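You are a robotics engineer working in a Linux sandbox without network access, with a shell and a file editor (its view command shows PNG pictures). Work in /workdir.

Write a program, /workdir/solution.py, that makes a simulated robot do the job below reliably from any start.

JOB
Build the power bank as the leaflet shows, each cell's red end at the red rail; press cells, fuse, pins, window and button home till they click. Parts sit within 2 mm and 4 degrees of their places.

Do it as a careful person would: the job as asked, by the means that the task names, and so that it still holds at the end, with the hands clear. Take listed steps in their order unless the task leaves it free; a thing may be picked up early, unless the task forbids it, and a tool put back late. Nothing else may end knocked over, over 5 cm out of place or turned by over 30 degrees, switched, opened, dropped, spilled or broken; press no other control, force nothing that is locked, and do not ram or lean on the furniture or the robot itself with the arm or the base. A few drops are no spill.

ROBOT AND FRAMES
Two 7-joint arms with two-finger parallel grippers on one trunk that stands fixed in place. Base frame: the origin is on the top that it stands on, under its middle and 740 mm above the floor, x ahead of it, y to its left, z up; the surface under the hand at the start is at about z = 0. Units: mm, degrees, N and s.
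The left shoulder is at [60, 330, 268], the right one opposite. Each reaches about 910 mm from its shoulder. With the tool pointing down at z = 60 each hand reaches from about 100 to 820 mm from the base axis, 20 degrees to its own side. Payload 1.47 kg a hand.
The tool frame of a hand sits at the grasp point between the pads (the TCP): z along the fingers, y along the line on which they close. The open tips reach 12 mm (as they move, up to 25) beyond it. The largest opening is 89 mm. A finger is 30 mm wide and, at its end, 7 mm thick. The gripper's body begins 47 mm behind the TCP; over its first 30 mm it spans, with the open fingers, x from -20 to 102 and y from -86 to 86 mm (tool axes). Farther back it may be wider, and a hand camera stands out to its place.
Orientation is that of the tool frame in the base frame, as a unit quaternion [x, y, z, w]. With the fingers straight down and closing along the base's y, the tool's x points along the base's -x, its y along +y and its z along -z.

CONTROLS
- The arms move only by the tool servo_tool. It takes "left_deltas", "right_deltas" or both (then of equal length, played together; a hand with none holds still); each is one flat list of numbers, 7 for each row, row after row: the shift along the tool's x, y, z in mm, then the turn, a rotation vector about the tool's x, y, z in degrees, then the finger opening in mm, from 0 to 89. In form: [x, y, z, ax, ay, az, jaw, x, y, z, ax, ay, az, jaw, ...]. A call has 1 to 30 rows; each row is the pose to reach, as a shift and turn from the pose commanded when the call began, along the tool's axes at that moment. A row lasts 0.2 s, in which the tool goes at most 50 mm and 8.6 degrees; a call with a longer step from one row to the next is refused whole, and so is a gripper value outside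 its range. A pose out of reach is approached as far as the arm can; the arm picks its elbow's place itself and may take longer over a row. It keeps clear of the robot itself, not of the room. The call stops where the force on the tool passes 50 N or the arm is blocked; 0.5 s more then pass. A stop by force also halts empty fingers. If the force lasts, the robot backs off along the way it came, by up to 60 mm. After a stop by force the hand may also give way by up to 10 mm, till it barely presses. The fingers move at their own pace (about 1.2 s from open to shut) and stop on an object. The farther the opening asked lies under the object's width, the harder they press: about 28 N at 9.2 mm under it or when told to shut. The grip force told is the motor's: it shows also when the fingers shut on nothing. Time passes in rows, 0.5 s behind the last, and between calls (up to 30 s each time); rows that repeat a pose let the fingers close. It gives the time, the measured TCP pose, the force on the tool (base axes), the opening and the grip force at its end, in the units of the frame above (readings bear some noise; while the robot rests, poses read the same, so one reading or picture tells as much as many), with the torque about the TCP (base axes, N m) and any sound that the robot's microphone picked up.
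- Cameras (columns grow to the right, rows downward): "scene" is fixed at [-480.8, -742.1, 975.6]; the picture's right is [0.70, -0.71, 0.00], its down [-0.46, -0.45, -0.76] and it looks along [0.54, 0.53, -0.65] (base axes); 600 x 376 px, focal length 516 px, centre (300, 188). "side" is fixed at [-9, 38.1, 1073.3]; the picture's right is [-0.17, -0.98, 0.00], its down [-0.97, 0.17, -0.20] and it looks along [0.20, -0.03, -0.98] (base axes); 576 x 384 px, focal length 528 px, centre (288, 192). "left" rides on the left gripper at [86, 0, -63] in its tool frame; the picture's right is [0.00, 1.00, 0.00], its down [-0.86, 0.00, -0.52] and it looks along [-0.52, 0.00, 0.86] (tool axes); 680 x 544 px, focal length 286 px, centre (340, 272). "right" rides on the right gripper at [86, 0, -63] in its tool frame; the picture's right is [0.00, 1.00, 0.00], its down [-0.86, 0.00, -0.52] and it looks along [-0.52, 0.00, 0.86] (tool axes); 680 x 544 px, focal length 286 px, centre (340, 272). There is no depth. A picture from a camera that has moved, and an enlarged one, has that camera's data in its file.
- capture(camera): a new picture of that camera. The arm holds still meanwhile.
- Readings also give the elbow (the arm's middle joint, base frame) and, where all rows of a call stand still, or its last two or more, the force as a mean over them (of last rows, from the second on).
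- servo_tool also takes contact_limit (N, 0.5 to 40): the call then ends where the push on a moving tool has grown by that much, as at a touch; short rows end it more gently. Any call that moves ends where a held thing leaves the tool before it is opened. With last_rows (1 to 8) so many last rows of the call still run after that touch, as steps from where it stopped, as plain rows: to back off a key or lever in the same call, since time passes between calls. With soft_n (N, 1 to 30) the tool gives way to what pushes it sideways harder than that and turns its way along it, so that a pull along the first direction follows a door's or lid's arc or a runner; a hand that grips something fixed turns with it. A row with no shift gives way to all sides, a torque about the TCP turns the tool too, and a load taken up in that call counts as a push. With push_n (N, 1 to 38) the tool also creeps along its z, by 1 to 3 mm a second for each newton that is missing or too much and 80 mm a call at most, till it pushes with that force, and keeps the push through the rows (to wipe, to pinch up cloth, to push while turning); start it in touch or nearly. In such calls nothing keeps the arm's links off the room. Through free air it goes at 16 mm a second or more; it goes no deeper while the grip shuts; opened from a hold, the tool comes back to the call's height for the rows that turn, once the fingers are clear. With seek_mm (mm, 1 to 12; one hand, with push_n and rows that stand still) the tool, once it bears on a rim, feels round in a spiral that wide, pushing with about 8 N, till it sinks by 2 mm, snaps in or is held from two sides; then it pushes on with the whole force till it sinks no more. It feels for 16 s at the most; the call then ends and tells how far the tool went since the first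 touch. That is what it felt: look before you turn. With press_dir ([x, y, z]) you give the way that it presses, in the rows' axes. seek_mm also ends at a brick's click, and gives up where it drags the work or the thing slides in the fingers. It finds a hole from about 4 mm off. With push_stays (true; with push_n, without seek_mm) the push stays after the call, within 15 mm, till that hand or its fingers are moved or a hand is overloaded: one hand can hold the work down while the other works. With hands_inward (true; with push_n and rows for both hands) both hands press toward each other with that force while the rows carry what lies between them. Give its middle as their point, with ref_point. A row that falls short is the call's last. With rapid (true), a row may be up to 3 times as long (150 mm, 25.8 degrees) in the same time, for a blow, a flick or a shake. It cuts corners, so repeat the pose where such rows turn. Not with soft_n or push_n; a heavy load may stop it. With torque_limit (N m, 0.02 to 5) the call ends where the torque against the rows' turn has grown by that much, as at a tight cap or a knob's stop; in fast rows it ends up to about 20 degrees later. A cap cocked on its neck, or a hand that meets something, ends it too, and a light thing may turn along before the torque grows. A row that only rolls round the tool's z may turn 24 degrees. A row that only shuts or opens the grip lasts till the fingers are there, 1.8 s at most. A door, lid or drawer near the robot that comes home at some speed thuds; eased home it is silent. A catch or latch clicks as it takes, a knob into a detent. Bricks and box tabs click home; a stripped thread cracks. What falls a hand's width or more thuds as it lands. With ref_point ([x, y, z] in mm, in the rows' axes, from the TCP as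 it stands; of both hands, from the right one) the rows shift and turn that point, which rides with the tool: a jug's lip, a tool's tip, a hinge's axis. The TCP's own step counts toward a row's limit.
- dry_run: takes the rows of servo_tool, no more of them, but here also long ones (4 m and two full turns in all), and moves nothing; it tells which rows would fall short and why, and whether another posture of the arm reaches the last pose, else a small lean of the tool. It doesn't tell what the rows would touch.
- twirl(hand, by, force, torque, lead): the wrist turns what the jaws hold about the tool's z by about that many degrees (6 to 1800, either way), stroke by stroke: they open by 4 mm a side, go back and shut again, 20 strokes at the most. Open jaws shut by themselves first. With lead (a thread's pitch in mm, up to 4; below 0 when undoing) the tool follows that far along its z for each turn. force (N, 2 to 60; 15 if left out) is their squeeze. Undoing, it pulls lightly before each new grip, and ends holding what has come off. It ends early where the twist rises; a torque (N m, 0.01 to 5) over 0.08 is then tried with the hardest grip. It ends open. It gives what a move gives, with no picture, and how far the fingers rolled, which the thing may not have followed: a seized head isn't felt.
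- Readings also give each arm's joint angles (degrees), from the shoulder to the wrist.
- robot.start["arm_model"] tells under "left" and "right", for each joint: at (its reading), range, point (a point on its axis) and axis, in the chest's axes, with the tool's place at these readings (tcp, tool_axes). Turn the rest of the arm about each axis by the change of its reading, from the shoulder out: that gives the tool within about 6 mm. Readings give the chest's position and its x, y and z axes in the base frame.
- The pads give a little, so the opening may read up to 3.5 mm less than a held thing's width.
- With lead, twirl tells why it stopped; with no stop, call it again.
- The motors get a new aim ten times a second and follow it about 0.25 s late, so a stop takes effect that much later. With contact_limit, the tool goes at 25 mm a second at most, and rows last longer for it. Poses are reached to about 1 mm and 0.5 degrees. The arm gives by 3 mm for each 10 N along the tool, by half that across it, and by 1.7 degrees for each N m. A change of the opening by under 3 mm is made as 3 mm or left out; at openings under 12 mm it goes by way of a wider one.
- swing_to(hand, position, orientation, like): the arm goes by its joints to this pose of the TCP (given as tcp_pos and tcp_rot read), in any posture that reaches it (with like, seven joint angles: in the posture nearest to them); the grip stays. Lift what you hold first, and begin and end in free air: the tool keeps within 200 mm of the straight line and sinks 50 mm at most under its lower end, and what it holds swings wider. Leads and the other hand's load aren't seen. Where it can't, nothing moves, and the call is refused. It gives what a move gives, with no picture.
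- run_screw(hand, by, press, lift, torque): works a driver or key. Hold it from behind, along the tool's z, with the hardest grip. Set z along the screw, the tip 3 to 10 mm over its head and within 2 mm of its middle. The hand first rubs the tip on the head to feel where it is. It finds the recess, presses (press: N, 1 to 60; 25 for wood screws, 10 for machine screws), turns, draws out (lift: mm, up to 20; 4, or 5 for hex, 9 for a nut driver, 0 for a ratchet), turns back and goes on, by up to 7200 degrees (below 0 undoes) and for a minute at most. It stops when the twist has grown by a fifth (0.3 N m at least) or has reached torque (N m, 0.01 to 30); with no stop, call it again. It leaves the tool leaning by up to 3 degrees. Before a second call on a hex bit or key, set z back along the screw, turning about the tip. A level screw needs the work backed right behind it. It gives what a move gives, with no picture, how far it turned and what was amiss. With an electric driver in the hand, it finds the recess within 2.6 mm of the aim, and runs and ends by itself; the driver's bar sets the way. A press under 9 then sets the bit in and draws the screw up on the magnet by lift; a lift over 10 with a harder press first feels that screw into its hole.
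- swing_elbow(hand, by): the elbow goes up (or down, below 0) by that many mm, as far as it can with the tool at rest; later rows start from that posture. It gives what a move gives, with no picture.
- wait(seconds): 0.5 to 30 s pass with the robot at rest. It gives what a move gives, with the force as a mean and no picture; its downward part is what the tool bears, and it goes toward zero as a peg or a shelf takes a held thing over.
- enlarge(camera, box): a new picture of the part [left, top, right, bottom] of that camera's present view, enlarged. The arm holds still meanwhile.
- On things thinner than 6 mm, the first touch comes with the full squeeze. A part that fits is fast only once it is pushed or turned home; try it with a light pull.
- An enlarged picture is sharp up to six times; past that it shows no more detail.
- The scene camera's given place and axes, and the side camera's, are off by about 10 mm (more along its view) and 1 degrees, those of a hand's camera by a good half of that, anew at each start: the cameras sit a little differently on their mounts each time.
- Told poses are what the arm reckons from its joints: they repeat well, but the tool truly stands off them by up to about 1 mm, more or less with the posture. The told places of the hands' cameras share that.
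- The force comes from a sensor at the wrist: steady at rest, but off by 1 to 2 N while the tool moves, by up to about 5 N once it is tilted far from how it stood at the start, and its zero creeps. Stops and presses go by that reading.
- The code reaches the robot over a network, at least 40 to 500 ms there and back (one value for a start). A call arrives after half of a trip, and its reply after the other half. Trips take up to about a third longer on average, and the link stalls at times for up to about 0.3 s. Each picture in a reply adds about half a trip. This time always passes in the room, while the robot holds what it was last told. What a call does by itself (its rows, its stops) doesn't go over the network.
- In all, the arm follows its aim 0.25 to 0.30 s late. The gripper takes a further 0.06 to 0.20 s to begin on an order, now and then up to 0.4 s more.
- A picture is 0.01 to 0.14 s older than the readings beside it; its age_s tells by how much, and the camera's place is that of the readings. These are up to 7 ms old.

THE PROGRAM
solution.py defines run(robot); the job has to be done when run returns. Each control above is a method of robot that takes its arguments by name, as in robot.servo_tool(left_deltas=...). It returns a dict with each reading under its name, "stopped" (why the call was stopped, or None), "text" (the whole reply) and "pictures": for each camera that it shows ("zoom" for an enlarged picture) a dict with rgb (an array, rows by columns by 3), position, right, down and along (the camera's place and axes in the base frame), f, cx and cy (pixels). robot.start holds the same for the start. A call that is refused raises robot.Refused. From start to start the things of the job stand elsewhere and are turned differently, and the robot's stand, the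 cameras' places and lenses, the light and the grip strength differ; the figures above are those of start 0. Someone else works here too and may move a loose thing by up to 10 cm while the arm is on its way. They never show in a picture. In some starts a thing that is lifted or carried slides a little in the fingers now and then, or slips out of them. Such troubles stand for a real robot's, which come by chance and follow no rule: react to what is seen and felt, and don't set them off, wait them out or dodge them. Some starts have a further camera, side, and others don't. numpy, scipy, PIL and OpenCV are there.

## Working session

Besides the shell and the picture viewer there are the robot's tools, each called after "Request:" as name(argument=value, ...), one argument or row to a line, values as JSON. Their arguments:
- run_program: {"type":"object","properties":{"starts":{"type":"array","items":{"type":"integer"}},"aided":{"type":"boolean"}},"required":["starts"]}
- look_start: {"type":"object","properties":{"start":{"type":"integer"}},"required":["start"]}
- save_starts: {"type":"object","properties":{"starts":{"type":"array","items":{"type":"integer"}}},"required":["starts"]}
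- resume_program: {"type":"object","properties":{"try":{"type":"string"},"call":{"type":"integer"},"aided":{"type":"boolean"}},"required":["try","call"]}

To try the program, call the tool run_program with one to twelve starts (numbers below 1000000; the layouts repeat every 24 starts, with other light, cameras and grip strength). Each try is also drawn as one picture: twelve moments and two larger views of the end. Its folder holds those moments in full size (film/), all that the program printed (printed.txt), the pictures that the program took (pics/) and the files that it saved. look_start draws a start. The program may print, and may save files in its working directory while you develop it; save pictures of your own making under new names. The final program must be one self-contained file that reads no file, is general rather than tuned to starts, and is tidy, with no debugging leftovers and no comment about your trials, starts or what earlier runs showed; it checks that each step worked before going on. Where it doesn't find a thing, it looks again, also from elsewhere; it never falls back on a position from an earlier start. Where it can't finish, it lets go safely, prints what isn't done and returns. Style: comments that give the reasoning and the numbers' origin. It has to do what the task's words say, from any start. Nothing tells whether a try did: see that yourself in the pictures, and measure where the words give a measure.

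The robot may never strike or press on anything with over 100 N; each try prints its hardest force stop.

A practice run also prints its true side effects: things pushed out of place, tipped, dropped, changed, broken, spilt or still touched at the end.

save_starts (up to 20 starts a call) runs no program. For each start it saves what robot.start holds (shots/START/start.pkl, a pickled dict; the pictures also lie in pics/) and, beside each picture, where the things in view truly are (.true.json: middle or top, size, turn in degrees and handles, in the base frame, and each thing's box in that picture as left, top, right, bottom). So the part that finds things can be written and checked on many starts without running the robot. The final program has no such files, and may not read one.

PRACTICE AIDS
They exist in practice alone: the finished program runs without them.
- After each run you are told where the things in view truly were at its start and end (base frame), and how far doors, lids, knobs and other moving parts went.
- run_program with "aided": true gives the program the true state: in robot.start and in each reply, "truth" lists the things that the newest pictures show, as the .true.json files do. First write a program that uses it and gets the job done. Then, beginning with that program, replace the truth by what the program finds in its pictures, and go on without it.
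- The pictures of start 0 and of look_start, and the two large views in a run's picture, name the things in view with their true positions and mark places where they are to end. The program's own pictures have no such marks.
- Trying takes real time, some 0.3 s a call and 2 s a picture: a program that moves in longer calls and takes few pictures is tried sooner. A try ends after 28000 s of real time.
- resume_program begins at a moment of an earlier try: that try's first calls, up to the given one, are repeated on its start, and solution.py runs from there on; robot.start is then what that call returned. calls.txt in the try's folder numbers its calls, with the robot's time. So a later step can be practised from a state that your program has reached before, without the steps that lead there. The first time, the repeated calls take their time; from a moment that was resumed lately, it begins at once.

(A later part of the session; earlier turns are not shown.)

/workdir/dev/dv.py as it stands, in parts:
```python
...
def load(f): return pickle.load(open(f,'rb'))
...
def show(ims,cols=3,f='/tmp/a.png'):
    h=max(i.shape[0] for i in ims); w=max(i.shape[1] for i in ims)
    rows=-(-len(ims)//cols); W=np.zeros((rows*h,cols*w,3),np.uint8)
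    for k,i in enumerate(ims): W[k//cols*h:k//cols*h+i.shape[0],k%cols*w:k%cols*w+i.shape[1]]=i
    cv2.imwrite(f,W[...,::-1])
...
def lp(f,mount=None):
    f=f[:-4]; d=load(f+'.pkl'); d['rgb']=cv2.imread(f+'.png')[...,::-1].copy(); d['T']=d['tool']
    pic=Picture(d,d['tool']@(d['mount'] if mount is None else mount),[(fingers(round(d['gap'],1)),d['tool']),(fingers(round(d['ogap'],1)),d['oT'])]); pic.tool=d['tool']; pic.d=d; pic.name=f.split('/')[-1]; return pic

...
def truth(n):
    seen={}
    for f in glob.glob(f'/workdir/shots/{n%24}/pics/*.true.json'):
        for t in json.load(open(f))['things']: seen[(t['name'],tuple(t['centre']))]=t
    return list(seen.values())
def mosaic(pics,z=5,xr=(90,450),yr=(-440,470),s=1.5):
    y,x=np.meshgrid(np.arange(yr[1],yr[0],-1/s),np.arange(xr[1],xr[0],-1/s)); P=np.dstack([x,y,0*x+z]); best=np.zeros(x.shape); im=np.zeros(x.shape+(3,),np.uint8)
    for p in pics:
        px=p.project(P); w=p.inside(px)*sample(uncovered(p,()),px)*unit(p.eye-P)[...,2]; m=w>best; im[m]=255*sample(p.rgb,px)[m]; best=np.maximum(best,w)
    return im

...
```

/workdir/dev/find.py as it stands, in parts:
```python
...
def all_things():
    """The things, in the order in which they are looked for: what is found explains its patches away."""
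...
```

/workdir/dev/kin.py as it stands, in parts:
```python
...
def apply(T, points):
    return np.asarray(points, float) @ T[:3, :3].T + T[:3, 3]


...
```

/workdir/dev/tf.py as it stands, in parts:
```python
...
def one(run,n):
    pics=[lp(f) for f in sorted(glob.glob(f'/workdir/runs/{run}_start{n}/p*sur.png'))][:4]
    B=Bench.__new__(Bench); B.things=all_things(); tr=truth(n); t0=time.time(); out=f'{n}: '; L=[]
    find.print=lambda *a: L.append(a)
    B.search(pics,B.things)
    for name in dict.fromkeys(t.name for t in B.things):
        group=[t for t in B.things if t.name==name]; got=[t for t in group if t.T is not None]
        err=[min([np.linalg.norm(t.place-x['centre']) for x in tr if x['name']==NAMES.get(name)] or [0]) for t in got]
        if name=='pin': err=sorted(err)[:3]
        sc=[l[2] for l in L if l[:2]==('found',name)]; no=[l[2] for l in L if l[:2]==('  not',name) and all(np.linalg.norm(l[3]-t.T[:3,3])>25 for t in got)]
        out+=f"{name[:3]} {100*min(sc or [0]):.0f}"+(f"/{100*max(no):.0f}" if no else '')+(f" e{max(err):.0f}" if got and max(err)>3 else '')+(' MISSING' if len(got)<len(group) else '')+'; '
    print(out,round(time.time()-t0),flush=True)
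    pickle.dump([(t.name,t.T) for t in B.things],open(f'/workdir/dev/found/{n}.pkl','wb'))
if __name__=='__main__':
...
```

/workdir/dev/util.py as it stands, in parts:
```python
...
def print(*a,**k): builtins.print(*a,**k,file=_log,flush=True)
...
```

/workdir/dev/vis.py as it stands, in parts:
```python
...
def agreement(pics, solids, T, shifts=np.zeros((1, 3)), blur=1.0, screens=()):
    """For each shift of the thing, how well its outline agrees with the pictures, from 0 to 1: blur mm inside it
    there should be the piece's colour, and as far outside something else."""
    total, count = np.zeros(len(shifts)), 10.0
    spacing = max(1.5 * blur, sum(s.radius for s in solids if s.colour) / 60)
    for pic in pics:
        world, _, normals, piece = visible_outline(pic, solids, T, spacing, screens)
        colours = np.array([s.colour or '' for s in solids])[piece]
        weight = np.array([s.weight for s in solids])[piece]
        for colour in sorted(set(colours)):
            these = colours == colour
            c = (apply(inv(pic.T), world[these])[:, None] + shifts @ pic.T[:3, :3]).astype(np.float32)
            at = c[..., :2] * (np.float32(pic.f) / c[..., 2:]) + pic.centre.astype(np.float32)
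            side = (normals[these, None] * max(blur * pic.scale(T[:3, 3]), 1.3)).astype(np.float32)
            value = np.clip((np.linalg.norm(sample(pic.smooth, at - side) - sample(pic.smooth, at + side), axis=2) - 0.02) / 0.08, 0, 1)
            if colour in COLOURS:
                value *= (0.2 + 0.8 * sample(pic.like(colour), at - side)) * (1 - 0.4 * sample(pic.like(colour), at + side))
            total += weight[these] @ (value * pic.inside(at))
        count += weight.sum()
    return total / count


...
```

```bash
cd /workdir/dev; export OMP_NUM_THREADS=1 OPENBLAS_NUM_THREADS=1; python3 -c "
from dv import *
pics=[lp(f) for f in sorted(glob.glob('/workdir/runs/016_start1/p*sur.png'))][:4]
cv2.imwrite('/tmp/m.png',mosaic(pics)[...,::-1])
for t in truth(1): print(t)
"; ls /workdir/runs/016_start1 /workdir/runs/019_start6
```

```text
{'name': 'power bank case', 'centre': [197.0, -123.0, 13.0], 'size': [208.0, 82.0, 25.0], 'yaw': -8.0, 'tilt': 0, 'foot_top_z': [0.0, 25.0], 'box': [0, 0, 28, 50]}
{'name': 'socket board', 'centre': [171.0, 393.0, 8.0], 'size': [26.0, 32.0, 15.0], 'yaw': -129.0, 'tilt': 0, 'foot_top_z': [0.0, 15.0]}
{'name': 'torch module', 'centre': [216.0, 266.0, 12.0], 'size': [26.0, 16.0, 15.0], 'yaw': 81.0, 'tilt': 0, 'foot_top_z': [4.0, 19.0]}
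{'name': 'cell pad', 'centre': [228.0, -312.0, 14.0], 'size': [134.0, 12.0, 5.0], 'yaw': -90.0, 'tilt': 0, 'foot_top_z': [11.0, 16.0]}
{'name': 'cell pad', 'centre': [183.0, -312.0, 14.0], 'size': [134.0, 12.0, 5.0], 'yaw': -90.0, 'tilt': 0, 'foot_top_z': [11.0, 16.0]}
{'name': 'power bank lid', 'centre': [310.0, -312.0, 18.0], 'size': [208.0, 82.0, 27.0], 'yaw': -90.0, 'tilt': 0, 'foot_top_z': [4.0, 31.0]}
{'name': 'flat fuse', 'centre': [272.0, 6.0, 3.0], 'size': [19.0, 5.0, 19.0], 'yaw': 108.0, 'tilt': 90, 'foot_top_z': [0.0, 5.0], 'box': [114, 0, 144, 19]}
{'name': 'round cell', 'centre': [313.0, 275.0, 14.0], 'size': [18.0, 65.0, 18.0], 'yaw': -90.0, 'tilt': 0, 'foot_top_z': [5.0, 23.0], 'box': [425, 8, 459, 102]}
{'name': 'round cell', 'centre': [340.0, 331.0, 9.0], 'size': [18.0, 65.0, 18.0], 'yaw': 73.0, 'tilt': 0, 'foot_top_z': [0.0, 18.0], 'box': [467, 51, 524, 134]}
{'name': 'round cell', 'centre': [313.0, 203.0, 14.0], 'size': [18.0, 65.0, 18.0], 'yaw': -90.0, 'tilt': 0, 'foot_top_z': [5.0, 23.0], 'box': [349, 8, 372, 102]}
{'name': 'round cell', 'centre': [313.0, 167.0, 14.0], 'size': [18.0, 65.0, 18.0], 'yaw': -90.0, 'tilt': 0, 'foot_top_z': [5.0, 23.0], 'box': [306, 8, 330, 102]}
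{'name': 'round cell', 'centre': [313.0, 131.0, 14.0], 'size': [18.0, 65.0, 18.0], 'yaw': 90.0, 'tilt': 0, 'foot_top_z': [5.0, 23.0], 'box': [263, 9, 292, 102]}
{'name': 'round cell', 'centre': [313.0, 95.0, 14.0], 'size': [18.0, 65.0, 18.0], 'yaw': -90.0, 'tilt': 0, 'foot_top_z': [5.0, 23.0], 'box': [219, 8, 254, 102]}
{'name': 'corner pin', 'centre': [261.0, 359.0, 7.0], 'size': [14.0, 14.0, 25.0], 'yaw': 88.0, 'tilt': 90, 'foot_top_z': [-1.0, 15.0]}
{'name': 'corner pin', 'centre': [140.0, 204.0, 10.0], 'size': [14.0, 14.0, 25.0], 'yaw': 144.0, 'tilt': 113, 'foot_top_z': [-2.0, 23.0]}
{'name': 'corner pin', 'centre': [253.0, 164.0, 11.0], 'size': [14.0, 14.0, 25.0], 'yaw': 172.0, 'tilt': 90, 'foot_top_z': [4.0, 18.0]}
/workdir/runs/016_start1:
calls.txt
film
film.png
log.txt
p001_r_f.pkl
p001_r_f.png
p002_r_f.pkl
p002_r_f.png
p003_r_f.pkl
p003_r_f.png
p004_r_f.pkl
p004_r_f.png
p005_l_f.pkl
p005_l_f.png
p006_l_f.pkl
p006_l_f.png
p007_l_f.pkl
p007_l_f.png
p008_l_f.pkl
p008_l_f.png
p009_r_over.pkl
p009_r_over.png
p010_r_case.pkl
p010_r_case.png
p011_r_case.pkl
p011_r_case.png
p012_r_case.pkl
p012_r_case.png
p013_r_case.pkl
p013_r_case.png
p014_r_sur.pkl
p014_r_sur.png
p015_l_over.pkl
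p015_l_over.png
p016_l_case.pkl
p016_l_case.png
p017_l_case.pkl
p017_l_case.png
p018_l_case.pkl
p018_l_case.png
p019_l_case.pkl
p019_l_case.png
p020_l_sur.pkl
p020_l_sur.png
p021_l_sur.pkl
p021_l_sur.png
p022_l_sur.pkl
p022_l_sur.png
pics
printed.txt
solution.py

/workdir/runs/019_start6:
calls.txt
film
film.png
found.pkl
log.txt
p001_r_f.pkl
p001_r_f.png
p002_r_f.pkl
p002_r_f.png
p003_r_f.pkl
p003_r_f.png
p004_r_f.pkl
p004_r_f.png
p005_l_f.pkl
p005_l_f.png
p006_l_f.pkl
p006_l_f.png
p007_l_f.pkl
p007_l_f.png
p008_l_f.pkl
p008_l_f.png
p009_r_over.pkl
p009_r_over.png
p010_r_case.pkl
p010_r_case.png
p011_r_case.pkl
p011_r_case.png
p012_r_case.pkl
p012_r_case.png
p013_r_case.pkl
p013_r_case.png
p014_r_sur.pkl
p014_r_sur.png
p015_l_case.pkl
p015_l_case.png
p016_l_case.pkl
p016_l_case.png
p017_l_case.pkl
p017_l_case.png
p018_l_case.pkl
p018_l_case.png
p019_l_sur.pkl
p019_l_sur.png
p020_l_sur.pkl
p020_l_sur.png
p021_l_sur.pkl
p021_l_sur.png
p022_l_pin.pkl
p022_l_pin.png
p023_l_pin.pkl
p023_l_pin.png
p024_l_pin.pkl
p024_l_pin.png
p025_l_button.pkl
p025_l_button.png
p026_l_button.pkl
p026_l_button.png
p027_l_button.pkl
p027_l_button.png
p028_l_button.pkl
p028_l_button.png
p029_l_button.pkl
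p029_l_button.png
p030_l_torch.pkl
p030_l_torch.png
p031_l_torch.pkl
p031_l_torch.png
p032_l_torch.pkl
p032_l_torch.png
p033_l_torch.pkl
p033_l_torch.png
p034_l_torch.pkl
p034_l_torch.png
p035_l_fuse.pkl
p035_l_fuse.png
p036_l_fuse.pkl
p036_l_fuse.png
p037_l_fuse.pkl
p037_l_fuse.png
p038_l_fuse.pkl
p038_l_fuse.png
p039_l_fuse.pkl
p039_l_fuse.png
p040_l_window.pkl
p040_l_window.png
p041_l_window.pkl
p041_l_window.png
p042_l_window.pkl
p042_l_window.png
p043_l_window.pkl
p043_l_window.png
p044_l_window.pkl
p044_l_window.png
p045_l_cell.pkl
p045_l_cell.png
p046_l_cell.pkl
p046_l_cell.png
p047_l_cell.pkl
p047_l_cell.png
p048_l_cell.pkl
p048_l_cell.png
p049_l_cell.pkl
p049_l_cell.png
pics
printed.txt
solution.py
```

View /tmp/m.png

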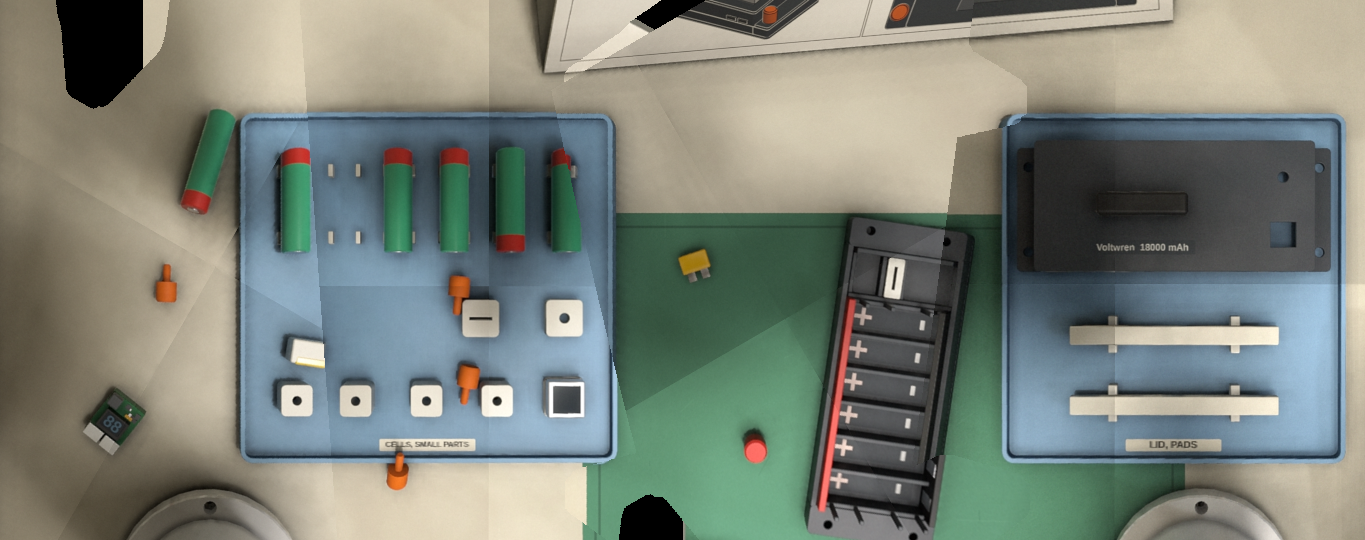

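```bash
cd /workdir/dev; export OMP_NUM_THREADS=1 OPENBLAS_NUM_THREADS=1; sed -i 's/max(blur \* pic.scale(T\[:3, 3\]), 1.3)/max(blur * pic.scale(T[:3, 3]), 2.2)/' vis.py; grep -n "2.2)" vis.py; time timeout 570 python3 tf.py 015:2 016:{1,3,4,5,6,7,8,9,10,11,12} 017:{0,13,14,15,16} 019:{17,18,19}
```

```text
288:            side = (normals[these, None] * max(blur * pic.scale(T[:3, 3]), 2.2)).astype(np.float32)
1: cas 80; par 50; lid 67/35; lid 80/31; pad 84 e7; cel 63/55; pin 88/58; but 80/72; tor 68; fus 94; boa 58/37; win 61/54;  23
2: cas 71; par 45; lid 56/39; lid 77; pad 89; cel 61/30; pin 85/45; but 69; tor 68; fus 91; boa 57/31; win 74/37;  24
3: cas 80; par 54; lid 64/42; lid 79/46; pad 79 e7; cel 53/41; pin 92/38; but 90/50; tor 68; fus 94; boa 60/37; win 69/49;  28
4: cas 67/32; par 45; lid 59; lid 68/47; pad 61; cel 61/31; pin 82/60; but 83/71; tor 66; fus 65; boa 62; win 54/49;  30
5: cas 69; par 52; lid 61/37; lid 83; pad 62 e9; cel 65/31; pin 87/46; but 93/45; tor 80/64; fus 82; boa 70/37; win 68/45;  27
6: cas 81; par 50/38; lid 62/35; lid 72/31; pad 86; cel 52 e3; pin 68/60 e151; but 60/36; tor 71/36; fus 92; boa 65/30; win 51/40;  30
7: cas 68; par 44; lid 62/36; lid 59/31; pad 79; cel 66; pin 90/63; but 79/34; tor 59; fus 77; boa 59/34; win 69/54;  25
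8: cas 74; par 50/32; lid 67/32; lid 71/34; pad 87/36; cel 70; pin 90/54; but 95; tor 62/33; fus 73; boa 57/38; win 73/43;  26
9: cas 84; par 45; lid 68/37; lid 76/32; pad 84; cel 59/51 e169; pin 89/48; but 83/68; tor 65/57; fus 68; boa 57/38; win 83/36;  29
10: cas 67; par 55; lid 59/33; lid 47/37; pad 59; cel 65; pin 91/45; but 87/47; tor 64; fus 67; boa 60/38; win 81/46;  24
12: cas 81; par 47; lid 54/34; lid 60; pad 63; cel 60 e4; pin 91/44; but 84/82; tor 69; fus 86; boa 67/34; win 69/43;  26
11: cas 80; par 44; lid 63/38; lid 83; pad 85; cel 74/35; pin 87/54; but 74/67; tor 63; fus 95; boa 63/42; win 86/34;  29
0: cas 64; par 56; lid 55/37; lid 47; pad 78 e7; cel 61; pin 68/48 e3; but 86/42; tor 56/36; fus 90; boa 57; win 43/41;  27
13: cas 73; par 44; lid 62/42; lid 76/41; pad 78 e7; cel 42/31; pin 85/60; but 89/45; tor 57; fus 89; boa 68/34; win 51/48;  31
14: cas 78; par 52; lid 58/36; lid 74/43; pad 89; cel 53; pin 91/52; but 68/34; tor 62 e5; fus 88; boa 63/35; win 58/43;  29
15: cas 78; par 36; lid 67/37; lid 59/51; pad 83/34; cel 67; pin 84/54; but 84/70; tor 67/55 e178; fus 76 e175; boa 60; win 78/48;  34
16: cas 78; par 45; lid 64/38; lid 72/42; pad 84 e13; cel 60; pin 89/59; but 79/41; tor 56/31; fus 82; boa 60/40; win 70/48;  28
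17: cas 86; par 57; lid 58/39; lid 74/32; pad 87/36; cel 77/34; pin 91/45 e3; but 81/52; tor 67/32; fus 59 e7; boa 60/34; win 83/43;  32
18: cas 67; par 42; lid 54/37; lid 49/44; pad 59; cel 45/34; pin 80/52; but 80/68; tor 77/43; fus 83; boa 48/35; win 65/43;  33
19: cas 81; par 51; lid 62/34; lid 80; pad 80 e12; cel 75/40; pin 90/55; but 89/68; tor 63; fus 92; boa 58/33; win 67/54;  31
real	4m50.729s
user	9m25.414s
sys	0m0.396s
```

```bash
cd /workdir/dev; export OMP_NUM_THREADS=1 OPENBLAS_NUM_THREADS=1; cat > vf.py <<'E'
from dv import *
from find import *
ims=[]
for a in sys.argv[1:]:
    run,n=a.split(':')
    pics=[lp(f) for f in sorted(glob.glob(f'/workdir/runs/{run}_start{n}/p*sur.png'))][:4]
    im=mosaic(pics,xr=(90,450),yr=(-440,470),s=1.4).copy()
    for t,(name,T) in zip(all_things(),load(f'found/{n}.pkl')):
        if T is None: continue
        P=apply(T,t.points); uv=np.column_stack([(470-P[:,1])*1.4,(450-P[:,0])*1.4]).astype(np.int32)
        cv2.polylines(im,[cv2.convexHull(uv)],True,(255,0,255),1); cv2.putText(im,name[:3],tuple(int(v) for v in uv.max(0)),0,.4,(255,255,0),1)
    ims.append(im)
show(ims,1)
E
python3 vf.py 016:6 016:9 017:15
```

```text
(no output)
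```

View /tmp/a.png

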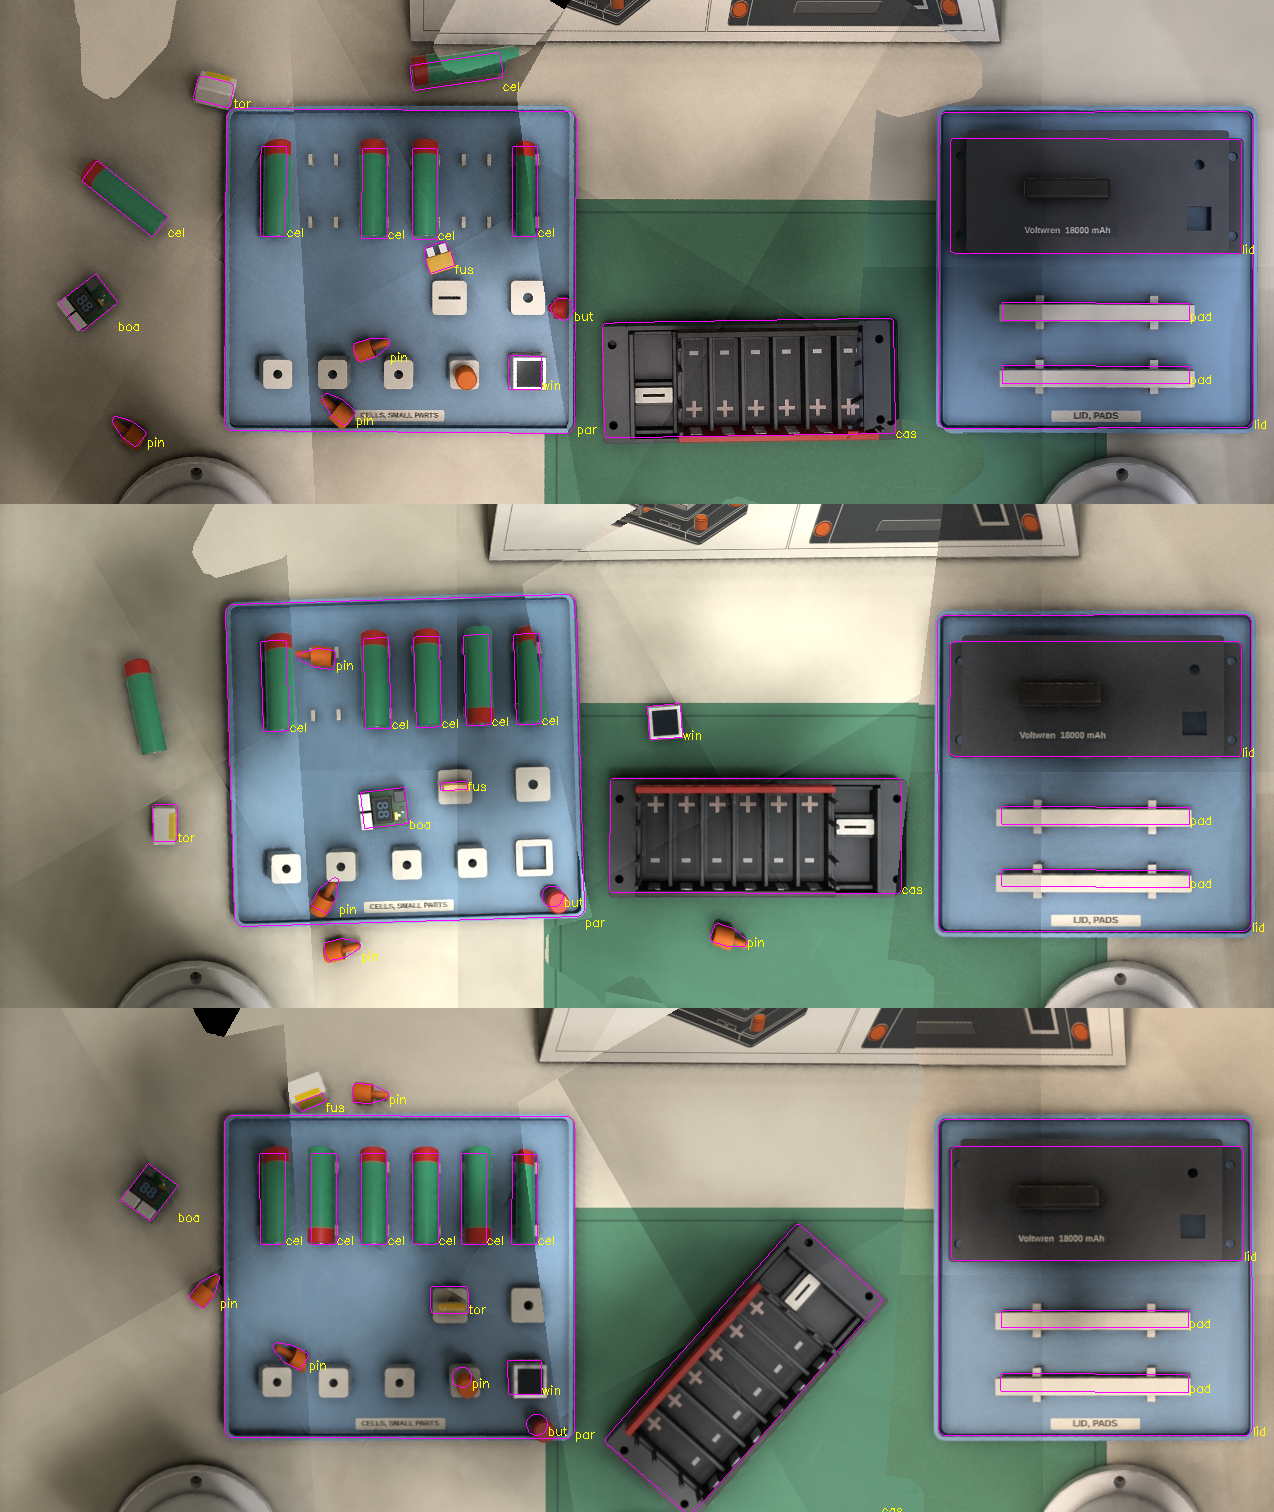

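```bash
cd /workdir/dev; export OMP_NUM_THREADS=1 OPENBLAS_NUM_THREADS=1; python3 - <<'E'
import pickle
for n in (6,9):
    print([(a,T[:3,3].round()) for a,T in pickle.load(open(f'found/{n}.pkl','rb')) if a in('pin','cell') and T[0,3]>380])
E
cat /workdir/runs/019_start6/calls.txt | head -20; cat /workdir/runs/019_start6/printed.txt | head; grep -h -i -E "touch|contact|heard|sound" /workdir/runs/*/printed.txt /workdir/runs/*/log.txt | head -20; python3 -c "
import pickle;s=pickle.load(open('/workdir/shots/0/start.pkl','rb'));print(s.keys());print(s['arm_model']['left']['range'])"; sed -n 1,40p /workdir/runs/016_start1/log.txt
```

```text
[('cell', array([399., 144.,  11.])), ('pin', array([500., 112.,  10.]))]
[('cell', array([463.,  -6.,  14.]))]
1 2.8 s servo_tool
2 4.1 s swing_to
3 6.2 s swing_to
4 13.1 s swing_to
5 14.5 s servo_tool
6 15.5 s servo_tool
7 15.7 s capture
8 16.1 s enlarge
9 16.5 s enlarge
10 18.6 s servo_tool
11 18.8 s enlarge
12 21.0 s servo_tool
13 23.0 s swing_to
14 24.1 s servo_tool
15 26.2 s swing_to
16 31.5 s swing_to
17 32.5 s servo_tool
18 32.8 s capture
19 33.2 s enlarge
20 33.5 s enlarge
dict_keys(['stopped', 'text', 'clock', 'left_tcp_pos', 'left_tcp_rot', 'left_force', 'left_torque', 'left_finger_gap', 'left_finger_force', 'left_joint angles', 'left_elbow', 'right_tcp_pos', 'right_tcp_rot', 'right_force', 'right_torque', 'right_finger_gap', 'right_finger_force', 'right_joint angles', 'right_elbow', 'chest position', 'chest axes', 'pictures', 'arm_model'])
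[[-175.0, 175.0], [-116.0, 118.0], [-175.0, 175.0], [-3.0, 181.0], [-175.0, 175.0], [-95.0, 178.0], [-175.0, 175.0]]
right mount [ 0.11 -4.55 -0.45] [-0.06  0.57  0.44] slack [0. 0. 0.]
left mount [-5.06  1.38 -1.03] [0.19 0.06 0.09] slack [0. 0. 0.]
rail [187.5  -85.69  18.  ] 135.7211456298828 8.281424522399902 171.7231216430664 0.6966311721376709
[ 197.53 -122.45   -0.08]
right mount [ 0.37 -4.71 -0.03] [-0.31  0.66  0.45] slack [0.04 0.11 0.09]
[ 196.72 -122.77    0.01] 66.4
[ 259.  -252.   175.7] [ 23.4 -39.4  16.7 158.9 -10.1  74.1 129. ]
rail [187.2  -87.05  18.  ] 135.26449584960938 7.760767459869385 172.83269500732422 0.6351942698496258
[ 197.37 -123.     -0.05]
left mount [-4.73  1.39 -0.57] [-0.13  0.05  0.1 ] slack [0.07 0.07 0.18]
[ 196.72 -122.23   -0.06] 95.7
[247.9 -45.2 183.4] [ 47.2  -5.   22.7 130.2 -15.2  57.8 108.4]
[258.4 125.2 177.9] [ 36.5 -16.4  19.1 140.9  -9.4  75.3 148. ]
[288.4 316.3 178. ] [-13.4 -26.3  23.1 147.7  -0.1  79.9 155.4]
106.9
```

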